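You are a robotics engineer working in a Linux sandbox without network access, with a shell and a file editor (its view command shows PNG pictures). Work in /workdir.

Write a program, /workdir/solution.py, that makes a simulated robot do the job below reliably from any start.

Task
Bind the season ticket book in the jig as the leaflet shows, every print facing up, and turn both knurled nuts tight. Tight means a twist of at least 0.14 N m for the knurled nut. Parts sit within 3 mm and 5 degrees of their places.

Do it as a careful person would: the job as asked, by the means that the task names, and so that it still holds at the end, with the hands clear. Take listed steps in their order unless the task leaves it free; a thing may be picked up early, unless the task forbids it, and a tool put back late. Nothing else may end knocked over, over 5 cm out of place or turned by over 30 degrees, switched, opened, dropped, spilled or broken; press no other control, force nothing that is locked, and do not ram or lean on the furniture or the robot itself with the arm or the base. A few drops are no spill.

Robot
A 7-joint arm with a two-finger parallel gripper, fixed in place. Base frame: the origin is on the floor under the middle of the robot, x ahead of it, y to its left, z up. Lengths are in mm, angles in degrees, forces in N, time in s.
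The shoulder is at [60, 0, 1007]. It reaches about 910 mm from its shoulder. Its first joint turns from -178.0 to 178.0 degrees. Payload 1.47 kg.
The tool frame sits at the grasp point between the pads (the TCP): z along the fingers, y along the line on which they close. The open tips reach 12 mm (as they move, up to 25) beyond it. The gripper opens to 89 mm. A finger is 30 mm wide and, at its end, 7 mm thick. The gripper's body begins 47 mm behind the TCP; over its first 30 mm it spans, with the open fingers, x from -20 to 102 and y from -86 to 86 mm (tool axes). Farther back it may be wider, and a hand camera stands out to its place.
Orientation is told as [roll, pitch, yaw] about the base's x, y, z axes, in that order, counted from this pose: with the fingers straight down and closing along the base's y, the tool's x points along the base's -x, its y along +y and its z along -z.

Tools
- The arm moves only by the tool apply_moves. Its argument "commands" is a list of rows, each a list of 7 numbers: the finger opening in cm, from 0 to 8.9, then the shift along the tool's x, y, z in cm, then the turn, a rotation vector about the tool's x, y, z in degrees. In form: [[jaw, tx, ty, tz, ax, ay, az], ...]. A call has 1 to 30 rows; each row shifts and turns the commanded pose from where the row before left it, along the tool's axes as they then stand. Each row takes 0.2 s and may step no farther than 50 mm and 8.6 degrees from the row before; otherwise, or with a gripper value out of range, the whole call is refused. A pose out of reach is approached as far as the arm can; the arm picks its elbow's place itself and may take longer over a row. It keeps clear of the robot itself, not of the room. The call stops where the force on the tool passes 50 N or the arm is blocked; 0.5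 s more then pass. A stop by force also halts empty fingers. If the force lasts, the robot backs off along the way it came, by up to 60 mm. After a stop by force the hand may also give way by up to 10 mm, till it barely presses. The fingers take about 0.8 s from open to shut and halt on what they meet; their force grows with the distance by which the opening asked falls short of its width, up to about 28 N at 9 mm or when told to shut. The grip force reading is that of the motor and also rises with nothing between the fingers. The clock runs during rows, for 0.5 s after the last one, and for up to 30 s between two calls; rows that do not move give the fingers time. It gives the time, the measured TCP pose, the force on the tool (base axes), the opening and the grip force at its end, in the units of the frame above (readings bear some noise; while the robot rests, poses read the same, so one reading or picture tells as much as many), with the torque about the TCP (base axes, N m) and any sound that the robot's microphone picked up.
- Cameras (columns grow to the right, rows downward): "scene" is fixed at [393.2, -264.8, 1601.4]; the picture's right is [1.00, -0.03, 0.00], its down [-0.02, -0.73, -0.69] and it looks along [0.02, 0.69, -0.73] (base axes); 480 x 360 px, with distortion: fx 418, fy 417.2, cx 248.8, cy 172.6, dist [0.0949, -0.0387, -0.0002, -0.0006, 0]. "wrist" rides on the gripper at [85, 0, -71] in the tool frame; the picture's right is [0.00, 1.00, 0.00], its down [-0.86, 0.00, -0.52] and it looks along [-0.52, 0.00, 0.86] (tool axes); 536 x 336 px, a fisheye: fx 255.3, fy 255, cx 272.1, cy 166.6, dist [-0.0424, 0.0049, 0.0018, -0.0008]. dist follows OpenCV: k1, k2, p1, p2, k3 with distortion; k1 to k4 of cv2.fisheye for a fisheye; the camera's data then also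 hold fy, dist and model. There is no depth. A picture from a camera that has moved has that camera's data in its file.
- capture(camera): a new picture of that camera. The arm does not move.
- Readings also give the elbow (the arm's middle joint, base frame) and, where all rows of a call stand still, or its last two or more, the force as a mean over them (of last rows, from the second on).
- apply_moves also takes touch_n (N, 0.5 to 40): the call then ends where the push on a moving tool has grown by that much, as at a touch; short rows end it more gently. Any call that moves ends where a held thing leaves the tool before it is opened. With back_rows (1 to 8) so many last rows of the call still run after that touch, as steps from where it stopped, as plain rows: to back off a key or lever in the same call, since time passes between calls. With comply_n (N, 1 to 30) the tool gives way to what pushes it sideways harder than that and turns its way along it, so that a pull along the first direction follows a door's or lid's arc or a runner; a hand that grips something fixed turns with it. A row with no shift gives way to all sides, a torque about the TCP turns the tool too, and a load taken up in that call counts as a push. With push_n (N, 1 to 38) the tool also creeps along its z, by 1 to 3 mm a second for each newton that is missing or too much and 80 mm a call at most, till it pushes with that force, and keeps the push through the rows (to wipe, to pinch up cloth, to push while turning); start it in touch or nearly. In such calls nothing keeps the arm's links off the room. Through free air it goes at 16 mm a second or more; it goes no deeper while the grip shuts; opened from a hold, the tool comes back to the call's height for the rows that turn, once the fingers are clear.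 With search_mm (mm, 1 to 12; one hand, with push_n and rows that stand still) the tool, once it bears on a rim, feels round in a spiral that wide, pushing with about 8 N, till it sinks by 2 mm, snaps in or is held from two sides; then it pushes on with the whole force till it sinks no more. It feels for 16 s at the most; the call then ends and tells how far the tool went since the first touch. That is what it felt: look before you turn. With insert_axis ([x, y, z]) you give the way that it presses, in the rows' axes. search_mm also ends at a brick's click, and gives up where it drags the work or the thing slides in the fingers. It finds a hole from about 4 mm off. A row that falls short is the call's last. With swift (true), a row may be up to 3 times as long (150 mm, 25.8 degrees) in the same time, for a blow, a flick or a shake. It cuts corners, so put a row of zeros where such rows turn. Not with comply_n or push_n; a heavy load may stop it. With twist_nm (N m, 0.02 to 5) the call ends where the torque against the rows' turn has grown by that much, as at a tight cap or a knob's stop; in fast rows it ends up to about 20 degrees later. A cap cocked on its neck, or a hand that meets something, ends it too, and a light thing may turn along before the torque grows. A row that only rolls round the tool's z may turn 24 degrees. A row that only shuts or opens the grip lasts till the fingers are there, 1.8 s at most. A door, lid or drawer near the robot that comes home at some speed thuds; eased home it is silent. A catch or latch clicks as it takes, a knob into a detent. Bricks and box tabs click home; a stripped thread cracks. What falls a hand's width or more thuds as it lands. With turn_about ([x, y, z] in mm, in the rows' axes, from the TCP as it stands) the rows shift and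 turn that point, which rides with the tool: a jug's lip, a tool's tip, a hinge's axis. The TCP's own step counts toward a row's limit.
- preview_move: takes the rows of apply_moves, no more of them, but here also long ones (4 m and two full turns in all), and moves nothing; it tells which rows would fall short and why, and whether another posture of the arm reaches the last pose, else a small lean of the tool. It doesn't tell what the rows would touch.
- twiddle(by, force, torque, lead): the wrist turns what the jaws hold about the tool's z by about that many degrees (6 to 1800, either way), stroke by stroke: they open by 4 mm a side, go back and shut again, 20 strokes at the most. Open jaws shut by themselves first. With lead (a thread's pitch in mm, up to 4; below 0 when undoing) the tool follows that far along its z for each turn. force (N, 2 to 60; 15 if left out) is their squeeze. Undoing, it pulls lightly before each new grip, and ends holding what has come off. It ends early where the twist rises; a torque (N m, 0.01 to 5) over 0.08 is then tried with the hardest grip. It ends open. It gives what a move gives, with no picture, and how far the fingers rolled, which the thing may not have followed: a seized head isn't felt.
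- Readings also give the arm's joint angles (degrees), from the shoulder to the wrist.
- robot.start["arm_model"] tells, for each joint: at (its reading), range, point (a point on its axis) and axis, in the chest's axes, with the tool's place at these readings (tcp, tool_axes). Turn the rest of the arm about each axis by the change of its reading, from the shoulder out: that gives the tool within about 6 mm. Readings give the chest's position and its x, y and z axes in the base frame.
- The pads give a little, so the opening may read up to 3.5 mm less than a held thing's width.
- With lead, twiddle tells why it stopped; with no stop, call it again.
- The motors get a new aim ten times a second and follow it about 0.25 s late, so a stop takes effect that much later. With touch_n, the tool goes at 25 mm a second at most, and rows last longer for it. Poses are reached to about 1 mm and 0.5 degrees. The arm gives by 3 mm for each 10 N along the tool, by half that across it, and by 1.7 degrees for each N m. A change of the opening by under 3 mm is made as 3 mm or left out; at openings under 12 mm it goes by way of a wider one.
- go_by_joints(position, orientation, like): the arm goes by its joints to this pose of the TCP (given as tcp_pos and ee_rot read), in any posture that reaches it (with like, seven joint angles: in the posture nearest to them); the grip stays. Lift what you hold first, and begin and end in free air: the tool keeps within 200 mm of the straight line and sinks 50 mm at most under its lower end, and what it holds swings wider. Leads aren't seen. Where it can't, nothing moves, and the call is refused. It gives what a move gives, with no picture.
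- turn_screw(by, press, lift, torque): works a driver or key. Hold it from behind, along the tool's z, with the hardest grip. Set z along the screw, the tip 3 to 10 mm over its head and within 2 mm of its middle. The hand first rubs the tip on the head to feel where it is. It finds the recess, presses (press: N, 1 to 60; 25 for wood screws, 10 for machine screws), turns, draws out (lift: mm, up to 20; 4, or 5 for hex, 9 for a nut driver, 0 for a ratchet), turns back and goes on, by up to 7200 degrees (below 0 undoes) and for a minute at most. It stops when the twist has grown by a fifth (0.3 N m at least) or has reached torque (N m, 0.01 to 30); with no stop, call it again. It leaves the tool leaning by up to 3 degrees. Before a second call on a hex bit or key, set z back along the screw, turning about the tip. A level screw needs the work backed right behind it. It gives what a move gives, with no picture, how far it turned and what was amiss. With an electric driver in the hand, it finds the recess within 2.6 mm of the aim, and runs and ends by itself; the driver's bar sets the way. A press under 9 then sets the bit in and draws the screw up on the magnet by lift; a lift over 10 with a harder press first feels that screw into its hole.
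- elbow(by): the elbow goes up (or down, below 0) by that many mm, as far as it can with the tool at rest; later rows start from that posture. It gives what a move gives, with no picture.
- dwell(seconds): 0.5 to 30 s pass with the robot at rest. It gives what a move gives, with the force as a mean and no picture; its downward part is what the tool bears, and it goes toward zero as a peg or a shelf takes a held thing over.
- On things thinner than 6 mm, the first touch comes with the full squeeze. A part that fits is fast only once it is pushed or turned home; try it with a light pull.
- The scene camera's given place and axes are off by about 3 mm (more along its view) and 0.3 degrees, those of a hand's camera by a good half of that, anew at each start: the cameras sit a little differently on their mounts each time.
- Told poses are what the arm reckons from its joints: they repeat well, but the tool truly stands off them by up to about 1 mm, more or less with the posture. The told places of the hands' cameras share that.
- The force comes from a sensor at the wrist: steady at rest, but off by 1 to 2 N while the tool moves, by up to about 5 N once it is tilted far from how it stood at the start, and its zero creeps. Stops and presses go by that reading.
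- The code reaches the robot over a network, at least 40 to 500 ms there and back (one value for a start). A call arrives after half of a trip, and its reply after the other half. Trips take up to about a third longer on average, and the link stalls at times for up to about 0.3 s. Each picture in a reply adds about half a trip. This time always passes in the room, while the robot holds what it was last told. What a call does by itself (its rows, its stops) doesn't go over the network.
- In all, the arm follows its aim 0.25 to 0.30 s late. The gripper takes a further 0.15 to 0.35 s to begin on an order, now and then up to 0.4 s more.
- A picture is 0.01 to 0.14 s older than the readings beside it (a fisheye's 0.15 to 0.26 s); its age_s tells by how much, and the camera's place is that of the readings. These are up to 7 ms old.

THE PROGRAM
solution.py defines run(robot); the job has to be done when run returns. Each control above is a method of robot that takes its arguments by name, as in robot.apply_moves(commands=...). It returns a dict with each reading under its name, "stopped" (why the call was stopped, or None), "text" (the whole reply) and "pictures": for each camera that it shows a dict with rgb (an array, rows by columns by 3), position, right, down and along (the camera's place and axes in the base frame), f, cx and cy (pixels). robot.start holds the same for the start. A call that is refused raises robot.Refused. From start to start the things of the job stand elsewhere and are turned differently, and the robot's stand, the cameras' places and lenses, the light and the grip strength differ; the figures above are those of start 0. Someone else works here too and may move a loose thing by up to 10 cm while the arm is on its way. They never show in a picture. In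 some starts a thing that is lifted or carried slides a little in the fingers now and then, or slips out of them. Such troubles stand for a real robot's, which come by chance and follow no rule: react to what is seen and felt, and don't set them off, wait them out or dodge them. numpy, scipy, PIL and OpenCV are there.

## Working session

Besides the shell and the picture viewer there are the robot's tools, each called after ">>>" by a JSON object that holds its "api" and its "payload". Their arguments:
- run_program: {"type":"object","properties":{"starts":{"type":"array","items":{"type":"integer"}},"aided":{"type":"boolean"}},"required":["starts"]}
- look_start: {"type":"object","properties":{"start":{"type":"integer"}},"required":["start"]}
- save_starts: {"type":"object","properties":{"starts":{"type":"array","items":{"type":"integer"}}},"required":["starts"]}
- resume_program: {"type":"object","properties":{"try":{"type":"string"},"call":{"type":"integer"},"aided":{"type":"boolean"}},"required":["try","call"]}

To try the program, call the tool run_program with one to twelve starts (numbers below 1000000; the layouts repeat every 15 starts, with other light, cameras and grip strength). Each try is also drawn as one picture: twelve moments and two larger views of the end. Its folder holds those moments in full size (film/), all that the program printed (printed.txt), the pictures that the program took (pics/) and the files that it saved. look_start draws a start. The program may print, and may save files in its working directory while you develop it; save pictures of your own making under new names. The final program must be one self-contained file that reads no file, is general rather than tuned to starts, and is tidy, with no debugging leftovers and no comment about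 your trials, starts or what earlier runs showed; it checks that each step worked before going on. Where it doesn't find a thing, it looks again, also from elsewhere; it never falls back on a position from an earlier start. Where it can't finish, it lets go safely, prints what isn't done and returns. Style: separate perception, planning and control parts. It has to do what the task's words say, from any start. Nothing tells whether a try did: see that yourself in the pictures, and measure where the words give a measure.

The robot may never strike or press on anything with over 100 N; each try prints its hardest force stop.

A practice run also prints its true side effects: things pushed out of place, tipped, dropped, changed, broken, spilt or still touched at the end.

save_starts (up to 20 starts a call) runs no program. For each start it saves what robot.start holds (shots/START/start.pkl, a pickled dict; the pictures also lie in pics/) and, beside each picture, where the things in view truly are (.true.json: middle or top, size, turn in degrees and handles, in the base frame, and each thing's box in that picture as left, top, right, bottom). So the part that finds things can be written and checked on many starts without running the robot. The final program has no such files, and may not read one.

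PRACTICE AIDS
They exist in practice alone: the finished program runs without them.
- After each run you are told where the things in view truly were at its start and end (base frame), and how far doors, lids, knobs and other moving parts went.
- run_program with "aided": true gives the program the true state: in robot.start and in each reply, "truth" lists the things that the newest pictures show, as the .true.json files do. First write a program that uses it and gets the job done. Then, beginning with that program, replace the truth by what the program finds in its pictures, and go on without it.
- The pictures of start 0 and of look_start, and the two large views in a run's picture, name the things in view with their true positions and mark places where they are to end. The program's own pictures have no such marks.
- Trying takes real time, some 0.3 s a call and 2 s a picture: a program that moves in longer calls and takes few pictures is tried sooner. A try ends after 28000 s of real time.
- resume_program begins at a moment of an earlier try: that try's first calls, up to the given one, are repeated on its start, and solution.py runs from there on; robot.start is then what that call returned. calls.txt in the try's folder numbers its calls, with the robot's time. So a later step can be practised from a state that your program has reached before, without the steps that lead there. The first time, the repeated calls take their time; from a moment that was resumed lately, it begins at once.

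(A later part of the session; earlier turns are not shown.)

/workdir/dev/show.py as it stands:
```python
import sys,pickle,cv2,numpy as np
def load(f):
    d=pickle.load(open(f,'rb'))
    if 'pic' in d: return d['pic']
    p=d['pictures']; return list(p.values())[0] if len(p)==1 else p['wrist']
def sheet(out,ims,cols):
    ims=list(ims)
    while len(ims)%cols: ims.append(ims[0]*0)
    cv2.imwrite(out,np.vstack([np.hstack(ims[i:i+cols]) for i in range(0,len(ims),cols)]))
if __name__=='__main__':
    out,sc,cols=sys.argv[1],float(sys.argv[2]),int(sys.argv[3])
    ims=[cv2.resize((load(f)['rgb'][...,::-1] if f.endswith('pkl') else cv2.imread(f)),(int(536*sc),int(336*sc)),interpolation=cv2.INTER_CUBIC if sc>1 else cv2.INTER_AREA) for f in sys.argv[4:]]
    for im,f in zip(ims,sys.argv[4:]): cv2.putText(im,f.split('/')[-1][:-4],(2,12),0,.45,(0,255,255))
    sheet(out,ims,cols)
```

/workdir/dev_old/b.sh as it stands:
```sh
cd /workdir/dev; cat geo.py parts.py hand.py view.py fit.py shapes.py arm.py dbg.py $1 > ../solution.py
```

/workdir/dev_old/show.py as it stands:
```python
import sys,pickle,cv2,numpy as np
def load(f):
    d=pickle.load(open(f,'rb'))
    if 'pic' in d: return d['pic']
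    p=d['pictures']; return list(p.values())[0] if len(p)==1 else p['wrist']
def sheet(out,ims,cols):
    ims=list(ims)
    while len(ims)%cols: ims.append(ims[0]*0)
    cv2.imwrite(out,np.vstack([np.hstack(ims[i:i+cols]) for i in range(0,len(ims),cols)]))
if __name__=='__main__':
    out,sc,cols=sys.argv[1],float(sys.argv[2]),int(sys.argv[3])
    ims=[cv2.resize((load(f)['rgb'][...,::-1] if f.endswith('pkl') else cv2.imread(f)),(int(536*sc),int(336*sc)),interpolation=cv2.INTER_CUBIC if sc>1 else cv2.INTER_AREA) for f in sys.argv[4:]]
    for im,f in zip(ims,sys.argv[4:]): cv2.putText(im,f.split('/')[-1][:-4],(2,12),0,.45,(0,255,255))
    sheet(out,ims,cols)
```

```bash
cd /workdir; awk '/\[115 /{f=1} f' runs/034_start11/log.txt | sed -e 's/ J \[[^]]*\]//' | cut -c1-150 | head -60; python3 dev/show.py v/a.png 1 3 $(ls runs/034_start11/*_black.pkl | sed -n '2,10p')
```

```text
[115 p17 260s] DROP ('black', 0, -35, 0, 4)
[115 p17 260s] TROUBLE dropped z 833.9 F [-0.1, 0.2, 0.3] w 61.6 
[129 p23 282s]    TRUTH black divider [ -2.52 -48.81   6.  ] yaw 5.36 tilt 38
[129 p23 282s] black divider lead [322.73 403.97 756.38] -40.42 40.58 [0.7  0.81 1.41]
[131 p24 294s]   measure [ 3.18  1.42  3.4  -3.16 -0.5   0.83] 0.78 1.43 mis 0.44
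[131 p24 294s] black divider lead [322.73 403.97 756.38] -40.42 40.58 [0.7  0.81 1.41]
[133 p25 303s]   measure [ 3.41  1.02  2.92 -2.91 -0.72  1.04] 0.76 1.41 mis 0.46
[137 p25 316s]   drag from [-1.04  0.9  10.24] z 789.1 F [0.1, 0.6, 0.3] w 0.0 
[139 p25 325s]   drag to [-53.99  -2.6   36.95] z 765.0 F [0.1, -0.5, 5.6] w 0.0 
[152 p31 345s]    TRUTH black divider [ -3.88 -57.31  -1.  ] yaw 1.36 tilt 21
[152 p31 345s] black divider lead [315.51 398.46 748.03] -43.9 24.37 [0.8  0.92 1.49]
[154 p32 357s]   measure [ 3.15  1.94  4.09 -3.63 -0.66  0.4 ] 0.76 1.4 mis 0.41
[158 p32 370s]   drag from [0.91 0.45 1.05] z 785.9 F [-0.4, -0.1, 3.9] w 0.0 
[160 p32 378s]   drag to [-45.8    0.53  23.96] z 766.0 F [-0.1, 0.5, -0.1] w 0.0 
[173 p38 399s]    TRUTH black divider [ -4.59 -58.02  -1.  ] yaw 2.36 tilt 21
[173 p38 399s] black divider lead [315.79 397.43 752.28] -42.53 23.15 [0.77 0.98 1.58]
[175 p39 411s]   measure [ 1.34  0.07  0.67 -2.24 -0.55 -0.14] 0.78 1.42 mis 0.43
[179 p39 425s]   drag from [-1.93  0.3   1.76] z 785.1 F [-1.4, -0.7, 3.0] w 0.0 
[181 p39 432s]   drag to [-48.28  -0.25  23.88] z 764.8 F [-2.6, -0.9, 5.1] w 0.0 
[194 p45 452s]    TRUTH black divider [ -4.59 -58.02  -1.  ] yaw 2.36 tilt 21
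[194 p45 452s] black divider lead [315.62 397.14 753.65] -41.98 23.95 [0.8  0.9  1.48]
[196 p46 464s]   measure [ 1.51 -0.29 -0.95 -3.02 -0.61 -0.46] 0.81 1.47 mis 0.39
[200 p46 477s]   drag from [-0.89  0.03  1.27] z 785.7 F [-1.1, -1.1, 3.3] w 0.0 
[202 p46 485s]   drag to [-47.29   0.23  22.93] z 766.5 F [-0.3, 0.2, 0.5] w 0.0 
[203 p46 487s] TROUBLE the black divider does not come clear z 855.0 F [-0.5, 0.3, 0.5] w 0.0 
[217 p52 508s]    TRUTH black divider [ -4.58 -59.43  -1.  ] yaw 4.36 tilt 20
[217 p52 508s] black divider lead [314.42 396.53 753.58] -41.25 21.87 [0.78 0.79 1.39]
[219 p53 523s]   measure [ 1.31 -1.2  -0.81 -0.74  0.83 -0.16] 0.78 1.41 mis 0.34
[219 p53 523s] black divider lead [314.42 396.53 753.58] -41.25 21.87 [0.78 0.79 1.39]
[221 p54 536s]   measure [ 1.29 -0.63 -0.54 -1.22  0.87 -0.19] 0.8 1.43 mis 0.34
[225 p54 549s]   drag from [ 1.14 -0.1   2.9 ] z 783.5 F [-0.3, -0.9, 3.5] w 0.0 
[227 p54 557s]   drag to [-45.46   3.13  18.73] z 768.7 F [0.6, 0.6, 4.5] w 0.0 
[240 p60 578s]    TRUTH black divider [ -4.57 -60.85  -2.  ] yaw 5.36 tilt 20
[240 p60 578s] black divider lead [312.98 394.93 749.29] -40.5 22.77 [0.71 0.77 1.36]
[242 p61 589s]   measure [ 1.61  0.97  1.62 -2.8  -1.2   0.43] 0.81 1.43 mis 0.3
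[246 p61 603s]   drag from [-1.52  0.17  2.43] z 782.6 F [-0.6, -0.3, 3.6] w 0.0 
[248 p61 611s]   drag to [-48.07  -2.95  22.03] z 765.2 F [-0.7, -0.8, 3.4] w 0.0 
[261 p67 631s]    TRUTH black divider [ -5.27 -61.56  -2.  ] yaw 4.36 tilt 20
[261 p67 631s] black divider lead [312.88 394.54 751.07] -40.51 23.16 [0.82 0.9  1.47]
[263 p68 643s]   measure [ 1.51  0.35 -0.07 -3.27 -0.12 -0.19] 0.8 1.43 mis 0.33
[267 p68 657s]   drag from [-1.12  0.56  2.52] z 782.7 F [-0.2, -0.3, 3.9] w 0.0 
[269 p68 664s]   drag to [-46.58   0.98  21.54] z 766.3 F [-0.1, 0.4, 0.9] w 0.0 
[282 p74 685s]    TRUTH black divider [ -4.56 -62.26  -2.  ] yaw 4.36 tilt 20
[282 p74 685s] black divider lead [313.44 394.02 746.46] -40.95 23.55 [0.82 0.88 1.4 ]
[284 p75 700s]   measure [ 0.84  2.01  4.65 -3.91  1.94 -0.8 ] 0.76 1.35 mis 0.3
[288 p75 716s]   drag from [-0.88 -1.36  2.65] z 783.5 F [-0.8, -0.4, 4.0] w 0.0 
[290 p75 724s]   drag to [-45.87   1.66  22.59] z 766.8 F [-0.3, 0.3, 0.9] w 0.0 
[291 p75 726s] TROUBLE the black divider does not come clear z 855.3 F [-0.1, 0.1, 0.8] w 0.0 
[305 p81 747s]    TRUTH black divider [ -5.27 -61.56  -2.  ] yaw 3.36 tilt 19
[305 p81 747s] black divider lead [312.68 394.62 751.07] -41.61 22.04 [0.72 0.85 1.43]
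[307 p82 759s]   measure [ 1.34 -0.27  0.4  -2.22 -0.29  0.22] 0.8 1.41 mis 0.3
[307 p82 759s] black divider lead [312.68 394.62 751.07] -41.61 22.04 [0.72 0.85 1.43]
[309 p83 769s]   measure [ 1.25 -0.09  0.39 -2.37 -0.25  0.24] 0.85 1.46 mis 0.3
[313 p83 782s]   drag from [-0.64  0.84  2.49] z 782.4 F [-0.8, -0.6, 3.9] w 0.0 
[314 p83 789s]   drag to [-44.23   0.8   18.19] z 768.5 F [-0.5, 0.4, 3.2] w 0.0 
[327 p89 809s]    TRUTH black divider [ -4.56 -62.26  -2.  ] yaw 3.36 tilt 19
[327 p89 809s] black divider lead [311.64 394.43 751.41] -41.71 22.35 [0.8  0.82 1.39]
[329 p90 821s]   measure [ 1.9   0.   -0.36 -2.87  0.51 -0.25] 0.8 1.43 mis 0.33
[333 p90 835s]   drag from [-1.16 -0.44  2.06] z 783.1 F [-1.3, -1.3, 6.0] w 0.0 
[334 p90 841s]   drag to [-44.93  -0.08  18.8 ] z 768.6 F [-0.7, -0.1, 3.6] w 0.0 
```

View /workdir/v/a.png

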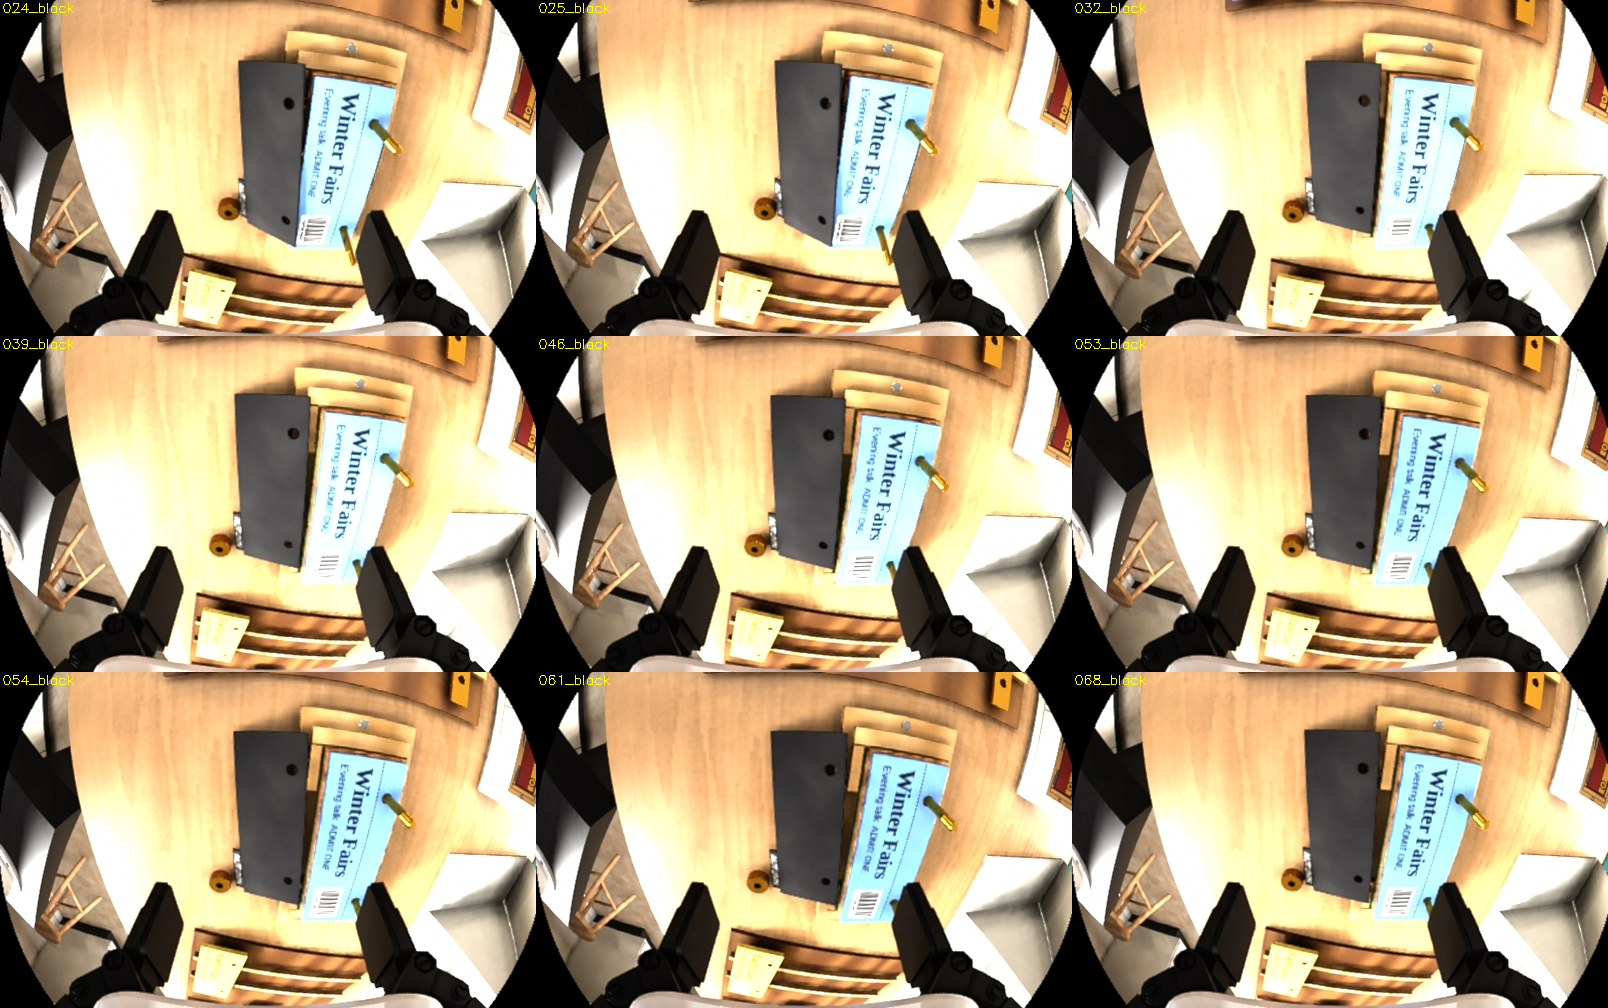

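```bash
cd /workdir/dev; wc -l *.py; cat b.sh; cat job.py
```

```text
   111 arm.py
    79 base.py
     2 c1.py
    32 chaos.py
    35 data.py
    32 dbg.py
    19 e1.py
    44 e10.py
    93 e11.py
    31 e12.py
    10 e13.py
    75 e14.py
     8 e15.py
    16 e16.py
     7 e17.py
    14 e18.py
    19 e19.py
    23 e2.py
    14 e20.py
    27 e3.py
    16 e4.py
    27 e5.py
    24 e6.py
    19 e7.py
    88 e8.py
    10 e9.py
   259 find.py
   140 fit.py
    97 geo.py
    23 hand.py
   376 job.py
    29 lib.py
    62 parts.py
   178 plan.py
    24 reach_test.py
    71 shapes.py
    14 show.py
    30 t1.py
    18 t10.py
    17 t11.py
     8 t12.py
    14 t13.py
    18 t14.py
    17 t15.py
    12 t16.py
    17 t17.py
    17 t18.py
    23 t19.py
    40 t2.py
    12 t20.py
     6 t21.py
    19 t22.py
    15 t23.py
    19 t24.py
    21 t25.py
    10 t26.py
    18 t27.py
    12 t28.py
    28 t29.py
    55 t3.py
    21 t30.py
     8 t31.py
    24 t32.py
    18 t33.py
     7 t4.py
    36 t5.py
    17 t6.py
    10 t7.py
    17 t8.py
    19 t9.py
    89 view.py
  2860 total
cd /workdir/dev; cat geo.py parts.py hand.py view.py fit.py shapes.py find.py plan.py arm.py dbg.py "$@" > ../solution.py


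class Job:
    """Binds the book, step by step."""

    def __init__(self, robot):
        self.arm = Arm(robot)
        scene = camera_pose(robot.start["pictures"]["scene"])
        self.ahead = bearing(scene @ shift(z=(TABLE - scene[2, 3]) / scene[2, 2]))
        self.views, self.emptied, self.surveys = [], [], 0
        self.free_ribs, self.free_table = [], []
        self.jig = self.posts = self.stack = None
        self.touch_bias = 0.7
        self.part = self.held = None
        self.again, self.misses = False, 0

    # Looking

    def survey(self):
        """Look over the table from above, each time from somewhat different places."""
        D.tag = 'survey'  #dbg
        aside, inward = ((0, 0), (10, 40), (-10, 20))[self.surveys % 3]
        self.surveys += 1
        self.arm.jaw = FULL_OPENING
        self.views, self.emptied = [], []
        for direction, radius in ((-32, 560), (0, 560), (32, 560), (32, 440), (0, 440), (-32, 440)):
            self.arm.travel(viewpoint(self.ahead + aside + direction, radius - inward))
            self.views.append(self.arm.look())

    def look_at_jig(self, jig):
        D.tag = 'jig'  #dbg
        self.arm.travel(jig @ shift(x=20, z=100) @ FINGERS_DOWN)
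        return self.arm.look()

    def locate(self, part):
        """Find a part and measure it from close above. Returns its pose and the grasp to take it by."""
        for search in range(3):
            if search or not self.views:
                self.survey()
            guesses = find(part, self.views, self.emptied, self.jig, self.stack or 0.0, self.again or search > 0)
            for guess in islice(guesses, 3):
                say(part.name, 'lead', place(guess @ middle(part)), heading(guess), slope(guess), np.array(find.last))  #dbg
                found = self.close_in(part, guess)
                if found:
                    return found
        raise Trouble(f"the {part.name} was not found within reach")

    def close_in(self, part, guess):
        """Hover over a part until two views agree on its pose. Returns that pose and a grasp, or None."""
        D.tag = part.name.split()[0]  #dbg
        for _ in range(3):
            grasps = grasps_of(part, guess, self.jig, self.stack)
            if not grasps:
                return None
            grasp = grasps[self.misses % len(grasps)]
            self.arm.jaw = grasp.jaw or FULL_OPENING
            self.arm.travel(hover(part, guess, grasp))
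            pose = measure(self.arm.look(), part, guess)
            if pose is None:
                return None
            if near(guess, pose, 8.0, 8.0):
                return pose, grasp
            guess = pose
        return None

    def look_at_held(self):
        """Measure where the held part is in the hand. Returns the view."""
        view = self.arm.look()
        pose = measure_held(view, self.part, self.arm.pose @ self.held)
        if pose is None or not self.holding():
            raise Trouble(f"the {self.part.name} is not in the hand as it should be")
        self.held = inverse(self.arm.pose) @ pose
        return view

    # Taking and putting down

    def holding(self):
        return self.part is not None and abs(self.arm.opening - grip_width(self.part)) < 3.5

    def tool_for(self, pose):
        """The tool pose that puts the held part at a pose."""
        return pose @ inverse(self.held)

    def take(self, part, pose, grasp):
        """Grip a part and lift it. A take counts as a miss until the part has come up."""
        arm, target = self.arm, pose @ grasp.tool
        self.misses += 1
        arm.settle(target @ shift(z=-36.0 if part is BACK_COVER else -16.0))
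        if not arm.move(target, step=4.0, touch_n=3.0):
            say('  first short', difference(arm.pose, target)[2], state(arm))  #dbg
            if difference(arm.pose, target)[2] > shortfall(part):
                arm.move(target, step=4.0, touch_n=3.0)
            short = difference(arm.pose, target)[2]
            say('  short', short, state(arm))  #dbg
            growth = tip_depth(grip_width(part)) - tip_depth(grasp.jaw)
            if short + growth > shortfall(part):
                raise Trouble(f"something is in the way of the fingers at the {part.name}")
            arm.move(arm.pose @ shift(z=-growth - 0.2))
        arm.grip(0.0)
        self.part, self.held = part, inverse(arm.pose) @ pose
        say('  grip', state(arm))  #dbg
        if not (self.holding() and arm.move(raised(arm.aim, 25.0), step=10.0) and self.holding()):
            raise Trouble(f"the {part.name} did not come up with the hand")
        self.misses = 0
        self.emptied.append(place(pose @ middle(part)))
        if grasp.direct and part in SHEETS and on_ribs(part, pose):
            self.free_ribs.append(at_height(level(pose @ middle(part)), TABLE + RIB_HEIGHT))
        if grasp.direct and part is NUT and underside(part, pose) < TABLE + 3.0:
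            self.free_table.append(at_height(level(pose), TABLE))

    def draw_clear(self, part, pose, touch):
        """Set the shut fingers on a sheet and draw it to where it lies flat and free."""
        arm, target = self.arm, pose @ touch.tool
        arm.press(target @ shift(z=tip_depth(0.0) + 5.0), 4.0)
        say('  drag from', difference(target, arm.pose)[:3], state(arm))  #dbg
        arm.move(shift(*way_clear(part, pose, self.jig)) @ arm.aim, step=1.5, push_n=5.0)
        say('  drag to', difference(target, arm.pose)[:3], state(arm))  #dbg
        arm.rise()
        self.views, self.misses = [], 0

    def fetch(self, part):
        """Get a part into the hand. One that can't be gripped properly where it lies is first brought elsewhere."""
        for _ in range(4):
            pose, grasp = self.locate(part)
            if grasp.jaw:
                break
            self.draw_clear(part, pose, grasp)
        else:
            raise Trouble(f"the {part.name} does not come clear")
        self.take(part, pose, grasp)
        if not grasp.direct:
            if part is not NUT:
                self.look_at_held()
            found = self.close_in(part, self.put_aside())
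            if not (found and found[1].direct):
                raise Trouble(f"the {part.name} is not where it was put")
            self.take(part, *found)

    def put_aside(self):
        """Lay the held part on a place that has become free, or in front of the jig. Returns its pose there."""
        arm, part = self.arm, self.part
        places = self.free_table if part is NUT else self.free_ribs
        spot = places[0] if places else at_height(self.jig @ shift(y=-110.0), TABLE)
        poses = [spot @ turn(z=angle) @ shift(z=part.thickness) @ inverse(middle(part))
                 for angle in range(0, 360, 45 if part is NUT else 180)]
        pose = min(poses, key=lambda p: (not reachable(self.tool_for(p)),
                                         abs(wrist_spin(self.tool_for(p)) - wrist_spin(arm.pose))))
        arm.travel(self.tool_for(raised(pose, 20.0)))
        arm.lower(22.0)
        say('  put aside', difference(pose, self.arm.pose @ self.held), state(self.arm))  #dbg
        self.release()
        return pose

    def release(self):
        self.arm.grip(grip_width(self.part) + 12.0)
        self.part = None

    def recover(self):
        """Get the hand empty and clear after a step that went wrong."""
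        if self.holding():
            self.put_aside()
        else:
            self.arm.grip(min(self.arm.opening + 12.0, FULL_OPENING))
        self.arm.rise()
        self.part, self.views = None, []

    # The jig and the back cover

    def find_jig(self):
        """Get the first views, correct the camera's mount by them, and measure the jig."""
        self.arm.reposture(viewpoint(self.ahead - 32, 450, 1060, 0))
        self.survey()
        self.arm.mount = shift(*-np.median([mount_error(view) for view in self.views], 0)) @ self.arm.mount
        for view in self.views:
            view.pose = view.tool @ self.arm.mount
        guess = find_jig(self.views)
        self.jig = None if guess is None else measure_jig(self.look_at_jig(guess), guess)
        if self.jig is None:
            raise Trouble("the jig was not found")

    def seat_cover(self):
        arm, seat = self.arm, self.jig @ SEAT
        self.stack = None
        self.fetch(BACK_COVER)
        arm.travel(self.tool_for(raised(seat, 16.0)))
        self.look_at_held()
        arm.settle(self.tool_for(raised(seat, 11.0)))
        arm.lower(13.0, step=1.5)
        say('  cover at', difference(seat, arm.pose @ self.held), state(arm))  #dbg
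        if (arm.pose @ self.held)[2, 3] > seat[2, 3] + 3.0:
            arm.feel()
            say('  felt', difference(seat, arm.pose @ self.held), state(arm))  #dbg
        self.release()
        self.posts = measure_cover(self.look_at_jig(self.jig), seat)
        if self.posts is None:
            raise Trouble("the back cover does not lie in the jig")
        excess = self.bed(0.0)
        if abs(excess) > 2.0:
            raise Trouble("the back cover does not lie flat in the jig")
        self.touch_bias += excess
        self.stack = 0.0

    def top(self, stack):
        """The height at which the fingers should meet the top of a stack, going by the stacks felt so far."""
        return self.posts[2, 3] + stack + self.touch_bias

    def bed(self, stack):
        """Press the book down between its posts, and rub it down if it is too high. Returns by how much it is."""
        for rubs in range(4):
            excess = self.arm.press(at_height(self.posts, self.top(stack)) @ FINGERS_DOWN, 6.0) - self.top(stack)
            say('  bed', excess, state(self.arm))  #dbg
            if excess < 1.2 or rubs == 3:
                return excess
            self.arm.feel(2.0 + rubs)

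    # The sheets

    def thread(self):
        """Bring the held sheet down over the posts, as far as the finger tips let it go."""
        arm, part = self.arm, self.part
        over = shift(z=POST_HEIGHT + part.thickness + 4.0)
        arm.travel(self.tool_for(self.posts @ shift(y=-35.0) @ over))
        posts = measure_posts(self.look_at_held(), self.posts)
        if posts is not None:
            self.posts = posts
        arm.settle(self.tool_for(self.posts @ over))
        floor = self.posts[2, 3] + self.stack

        def room():
            return min(arm.pose[2, 3] - tip_depth(arm.opening), underside(part, arm.pose @ self.held)) - floor

        for _ in range(3):
            before = room()
            arm.lower(before + 2.0)
            say('  lower: room', room(), 'below tips', self.posts[2, 3] + POST_HEIGHT - (arm.pose @ self.held)[2, 3] + part.thickness, state(arm))  #dbg
            if room() > 2.5 and self.holding():
                arm.feel()
                say('  feel: room', room(), difference(self.posts, arm.pose @ self.held)[:2], state(arm))  #dbg
            if room() <= 2.5 or not self.holding():
                return np.linalg.norm(difference(self.posts, arm.pose @ self.held)[:2]) < 7.0
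            if room() > before - 1.5:
                break
        return False

    def add_sheet(self, part):
        stack = self.stack + part.thickness
        seen_in_book = self.again and self.in_book(part, stack)
        if not seen_in_book:
            self.fetch(part)
            if not any(self.thread() for _ in range(3)):
                raise Trouble(f"the {part.name} does not go over the posts")
            self.release()
        excess = self.bed(stack)
        if excess > 1.8 or (excess < -max(1.5, part.thickness / 2) and not seen_in_book):
            raise Trouble(f"the top of the book is {excess:+.0f} mm from where it should be")
        self.touch_bias += 0.3 * excess
        self.stack = stack

    def in_book(self, part, stack):
        """Whether a sheet that got out of hand lies on the posts all the same."""
        pose, _ = self.locate(part)
        return any(near(self.posts @ shift(z=stack), way, 4.5, 4.0) for way in (pose, reversed_pose(part, pose)))

    # The nuts

    def at_post(self, x, tips):
        """The tool pose on a post's axis with the finger tips at a height over the strap."""
        return self.posts @ shift(x=x, z=self.stack + tips + tip_depth(2 * NUT_RADIUS)) @ FINGERS_DOWN

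    def has_nut(self, x):
        """Close the fingers round a post to tell whether there is a nut on it."""
        arm = self.arm
        arm.jaw = 2 * NUT_RADIUS + 12.0
        arm.travel(self.at_post(x, 25.0))
        arm.move(self.at_post(x, NUT_CLEARANCE), step=4.0, touch_n=3.0)
        arm.grip(2 * NUT_RADIUS - 8.0)
        found = abs(arm.opening - 2 * NUT_RADIUS) < 3.5
        arm.grip(2 * NUT_RADIUS + 12.0)
        return found

    def turn_nut(self, by):
        """Turn the nut that is between the fingers. Returns whether it has come tight."""
        tight = self.arm.twist(by)
        if self.arm.opening < 2 * NUT_RADIUS:
            raise Trouble("the nut has come off the post")
        return tight

    def start_nut(self, x):
        """Lower a nut till the post's tip is in its bore, and give it its first turn. Once in, it is never lifted."""
        arm = self.arm
        self.fetch(NUT)
        protruding = self.held[2, 3] + NUT.thickness - tip_depth(2 * NUT_RADIUS)
        on_tip = self.at_post(x, POST_HEIGHT - self.stack + protruding)
        for offset in ((0, 0), (2, 0), (-1, 2), (-1, -2)):
            arm.travel(raised(on_tip, 8.0))
            arm.settle(raised(on_tip @ shift(*offset), 6.0))
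            arm.lower(12.0, touch=2.0, step=1.5)
            first = depth = on_tip[2, 3] - arm.pose[2, 3]
            say('  touch', difference(on_tip, arm.pose), state(arm))  #dbg
            if depth < NUT_ENTRY and self.holding():
                arm.feel(3.0)
                depth = on_tip[2, 3] - arm.pose[2, 3]
                say('  felt', difference(on_tip, arm.pose), state(arm))  #dbg
            if not self.holding():
                break
            if max(depth, depth - first) >= NUT_ENTRY:
                arm.move(at_height(on_tip, arm.aim[2, 3]))
                self.part = None
                self.turn_nut(360)
                say('  twist', difference(self.at_post(x, NUT_CLEARANCE), arm.pose), state(arm))  #dbg
                return
        raise Trouble("the nut does not go onto the post")

    def add_nut(self, x):
        arm = self.arm
        if not (self.again and self.has_nut(x)):
            self.start_nut(x)
        for _ in range(8):
            arm.move(moved_to(level(arm.aim) @ turn(x=180), place(self.at_post(x, NUT_CLEARANCE))))
            tight = self.turn_nut(720)
            say('  twist', difference(self.at_post(x, NUT_CLEARANCE), arm.pose), arm.reply.get('fingers rolled'), arm.reply.get('strokes'), state(arm))  #dbg
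            if tight:
                break
        else:
            raise Trouble("the nut does not come tight")
        seated = self.posts @ shift(x=x, z=self.stack + NUT.thickness) @ FINGERS_DOWN
        height = arm.press(seated, 6.0) - self.top(self.stack)
        say('  nut top', height, state(arm))  #dbg
        if not -1.5 < height - NUT.thickness < 2.8:
            self.bed(self.stack)
            raise Trouble("the nut does not sit on the strap")

    # The whole job

    def steps(self):
        """What is to be done, in order: each step's name, its method and that method's arguments."""
        return [("find the jig", self.find_jig), ("lay the back cover into the jig", self.seat_cover),
                *((f"put on the {part.name}", self.add_sheet, part) for part in SHEETS),
                ("tighten the first nut", self.add_nut, -POST_X), ("tighten the second nut", self.add_nut, POST_X)]

    def attempt(self, step, *arguments):
        """Do a step, and begin it anew if it goes wrong. Returns what kept it from being done, or None."""
        self.again, self.misses = False, 0
        for _ in range(ATTEMPTS):
            try:
                if self.again:
                    self.recover()
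                return step(*arguments)
            except Trouble as trouble:
                say('TROUBLE', trouble, state(self.arm))  #dbg
                self.again, reason = True, str(trouble)
        return reason

    def leave(self):
        """Put down whatever is still held and lift the open hand clear."""
        try:
            self.recover()
            self.arm.jaw = FULL_OPENING
            self.arm.rise(1000.0)
        except Trouble as trouble:
            print(f"The hand could not be cleared: {trouble}.")


def run(robot):
    robot = Spy(robot)  #dbg
    job = Job(robot)
    steps = job.steps()
    for index, (_, step, *arguments) in enumerate(steps):
        reason = job.attempt(step, *arguments)
        if reason:
            print(f"Stopped, because {reason}. Not done: {', '.join(name for name, *_ in steps[index:])}.")
            break
    else:
        print("The book is bound and both nuts are tight.")
    job.leave()
    job.arm.look()  #dbg
```

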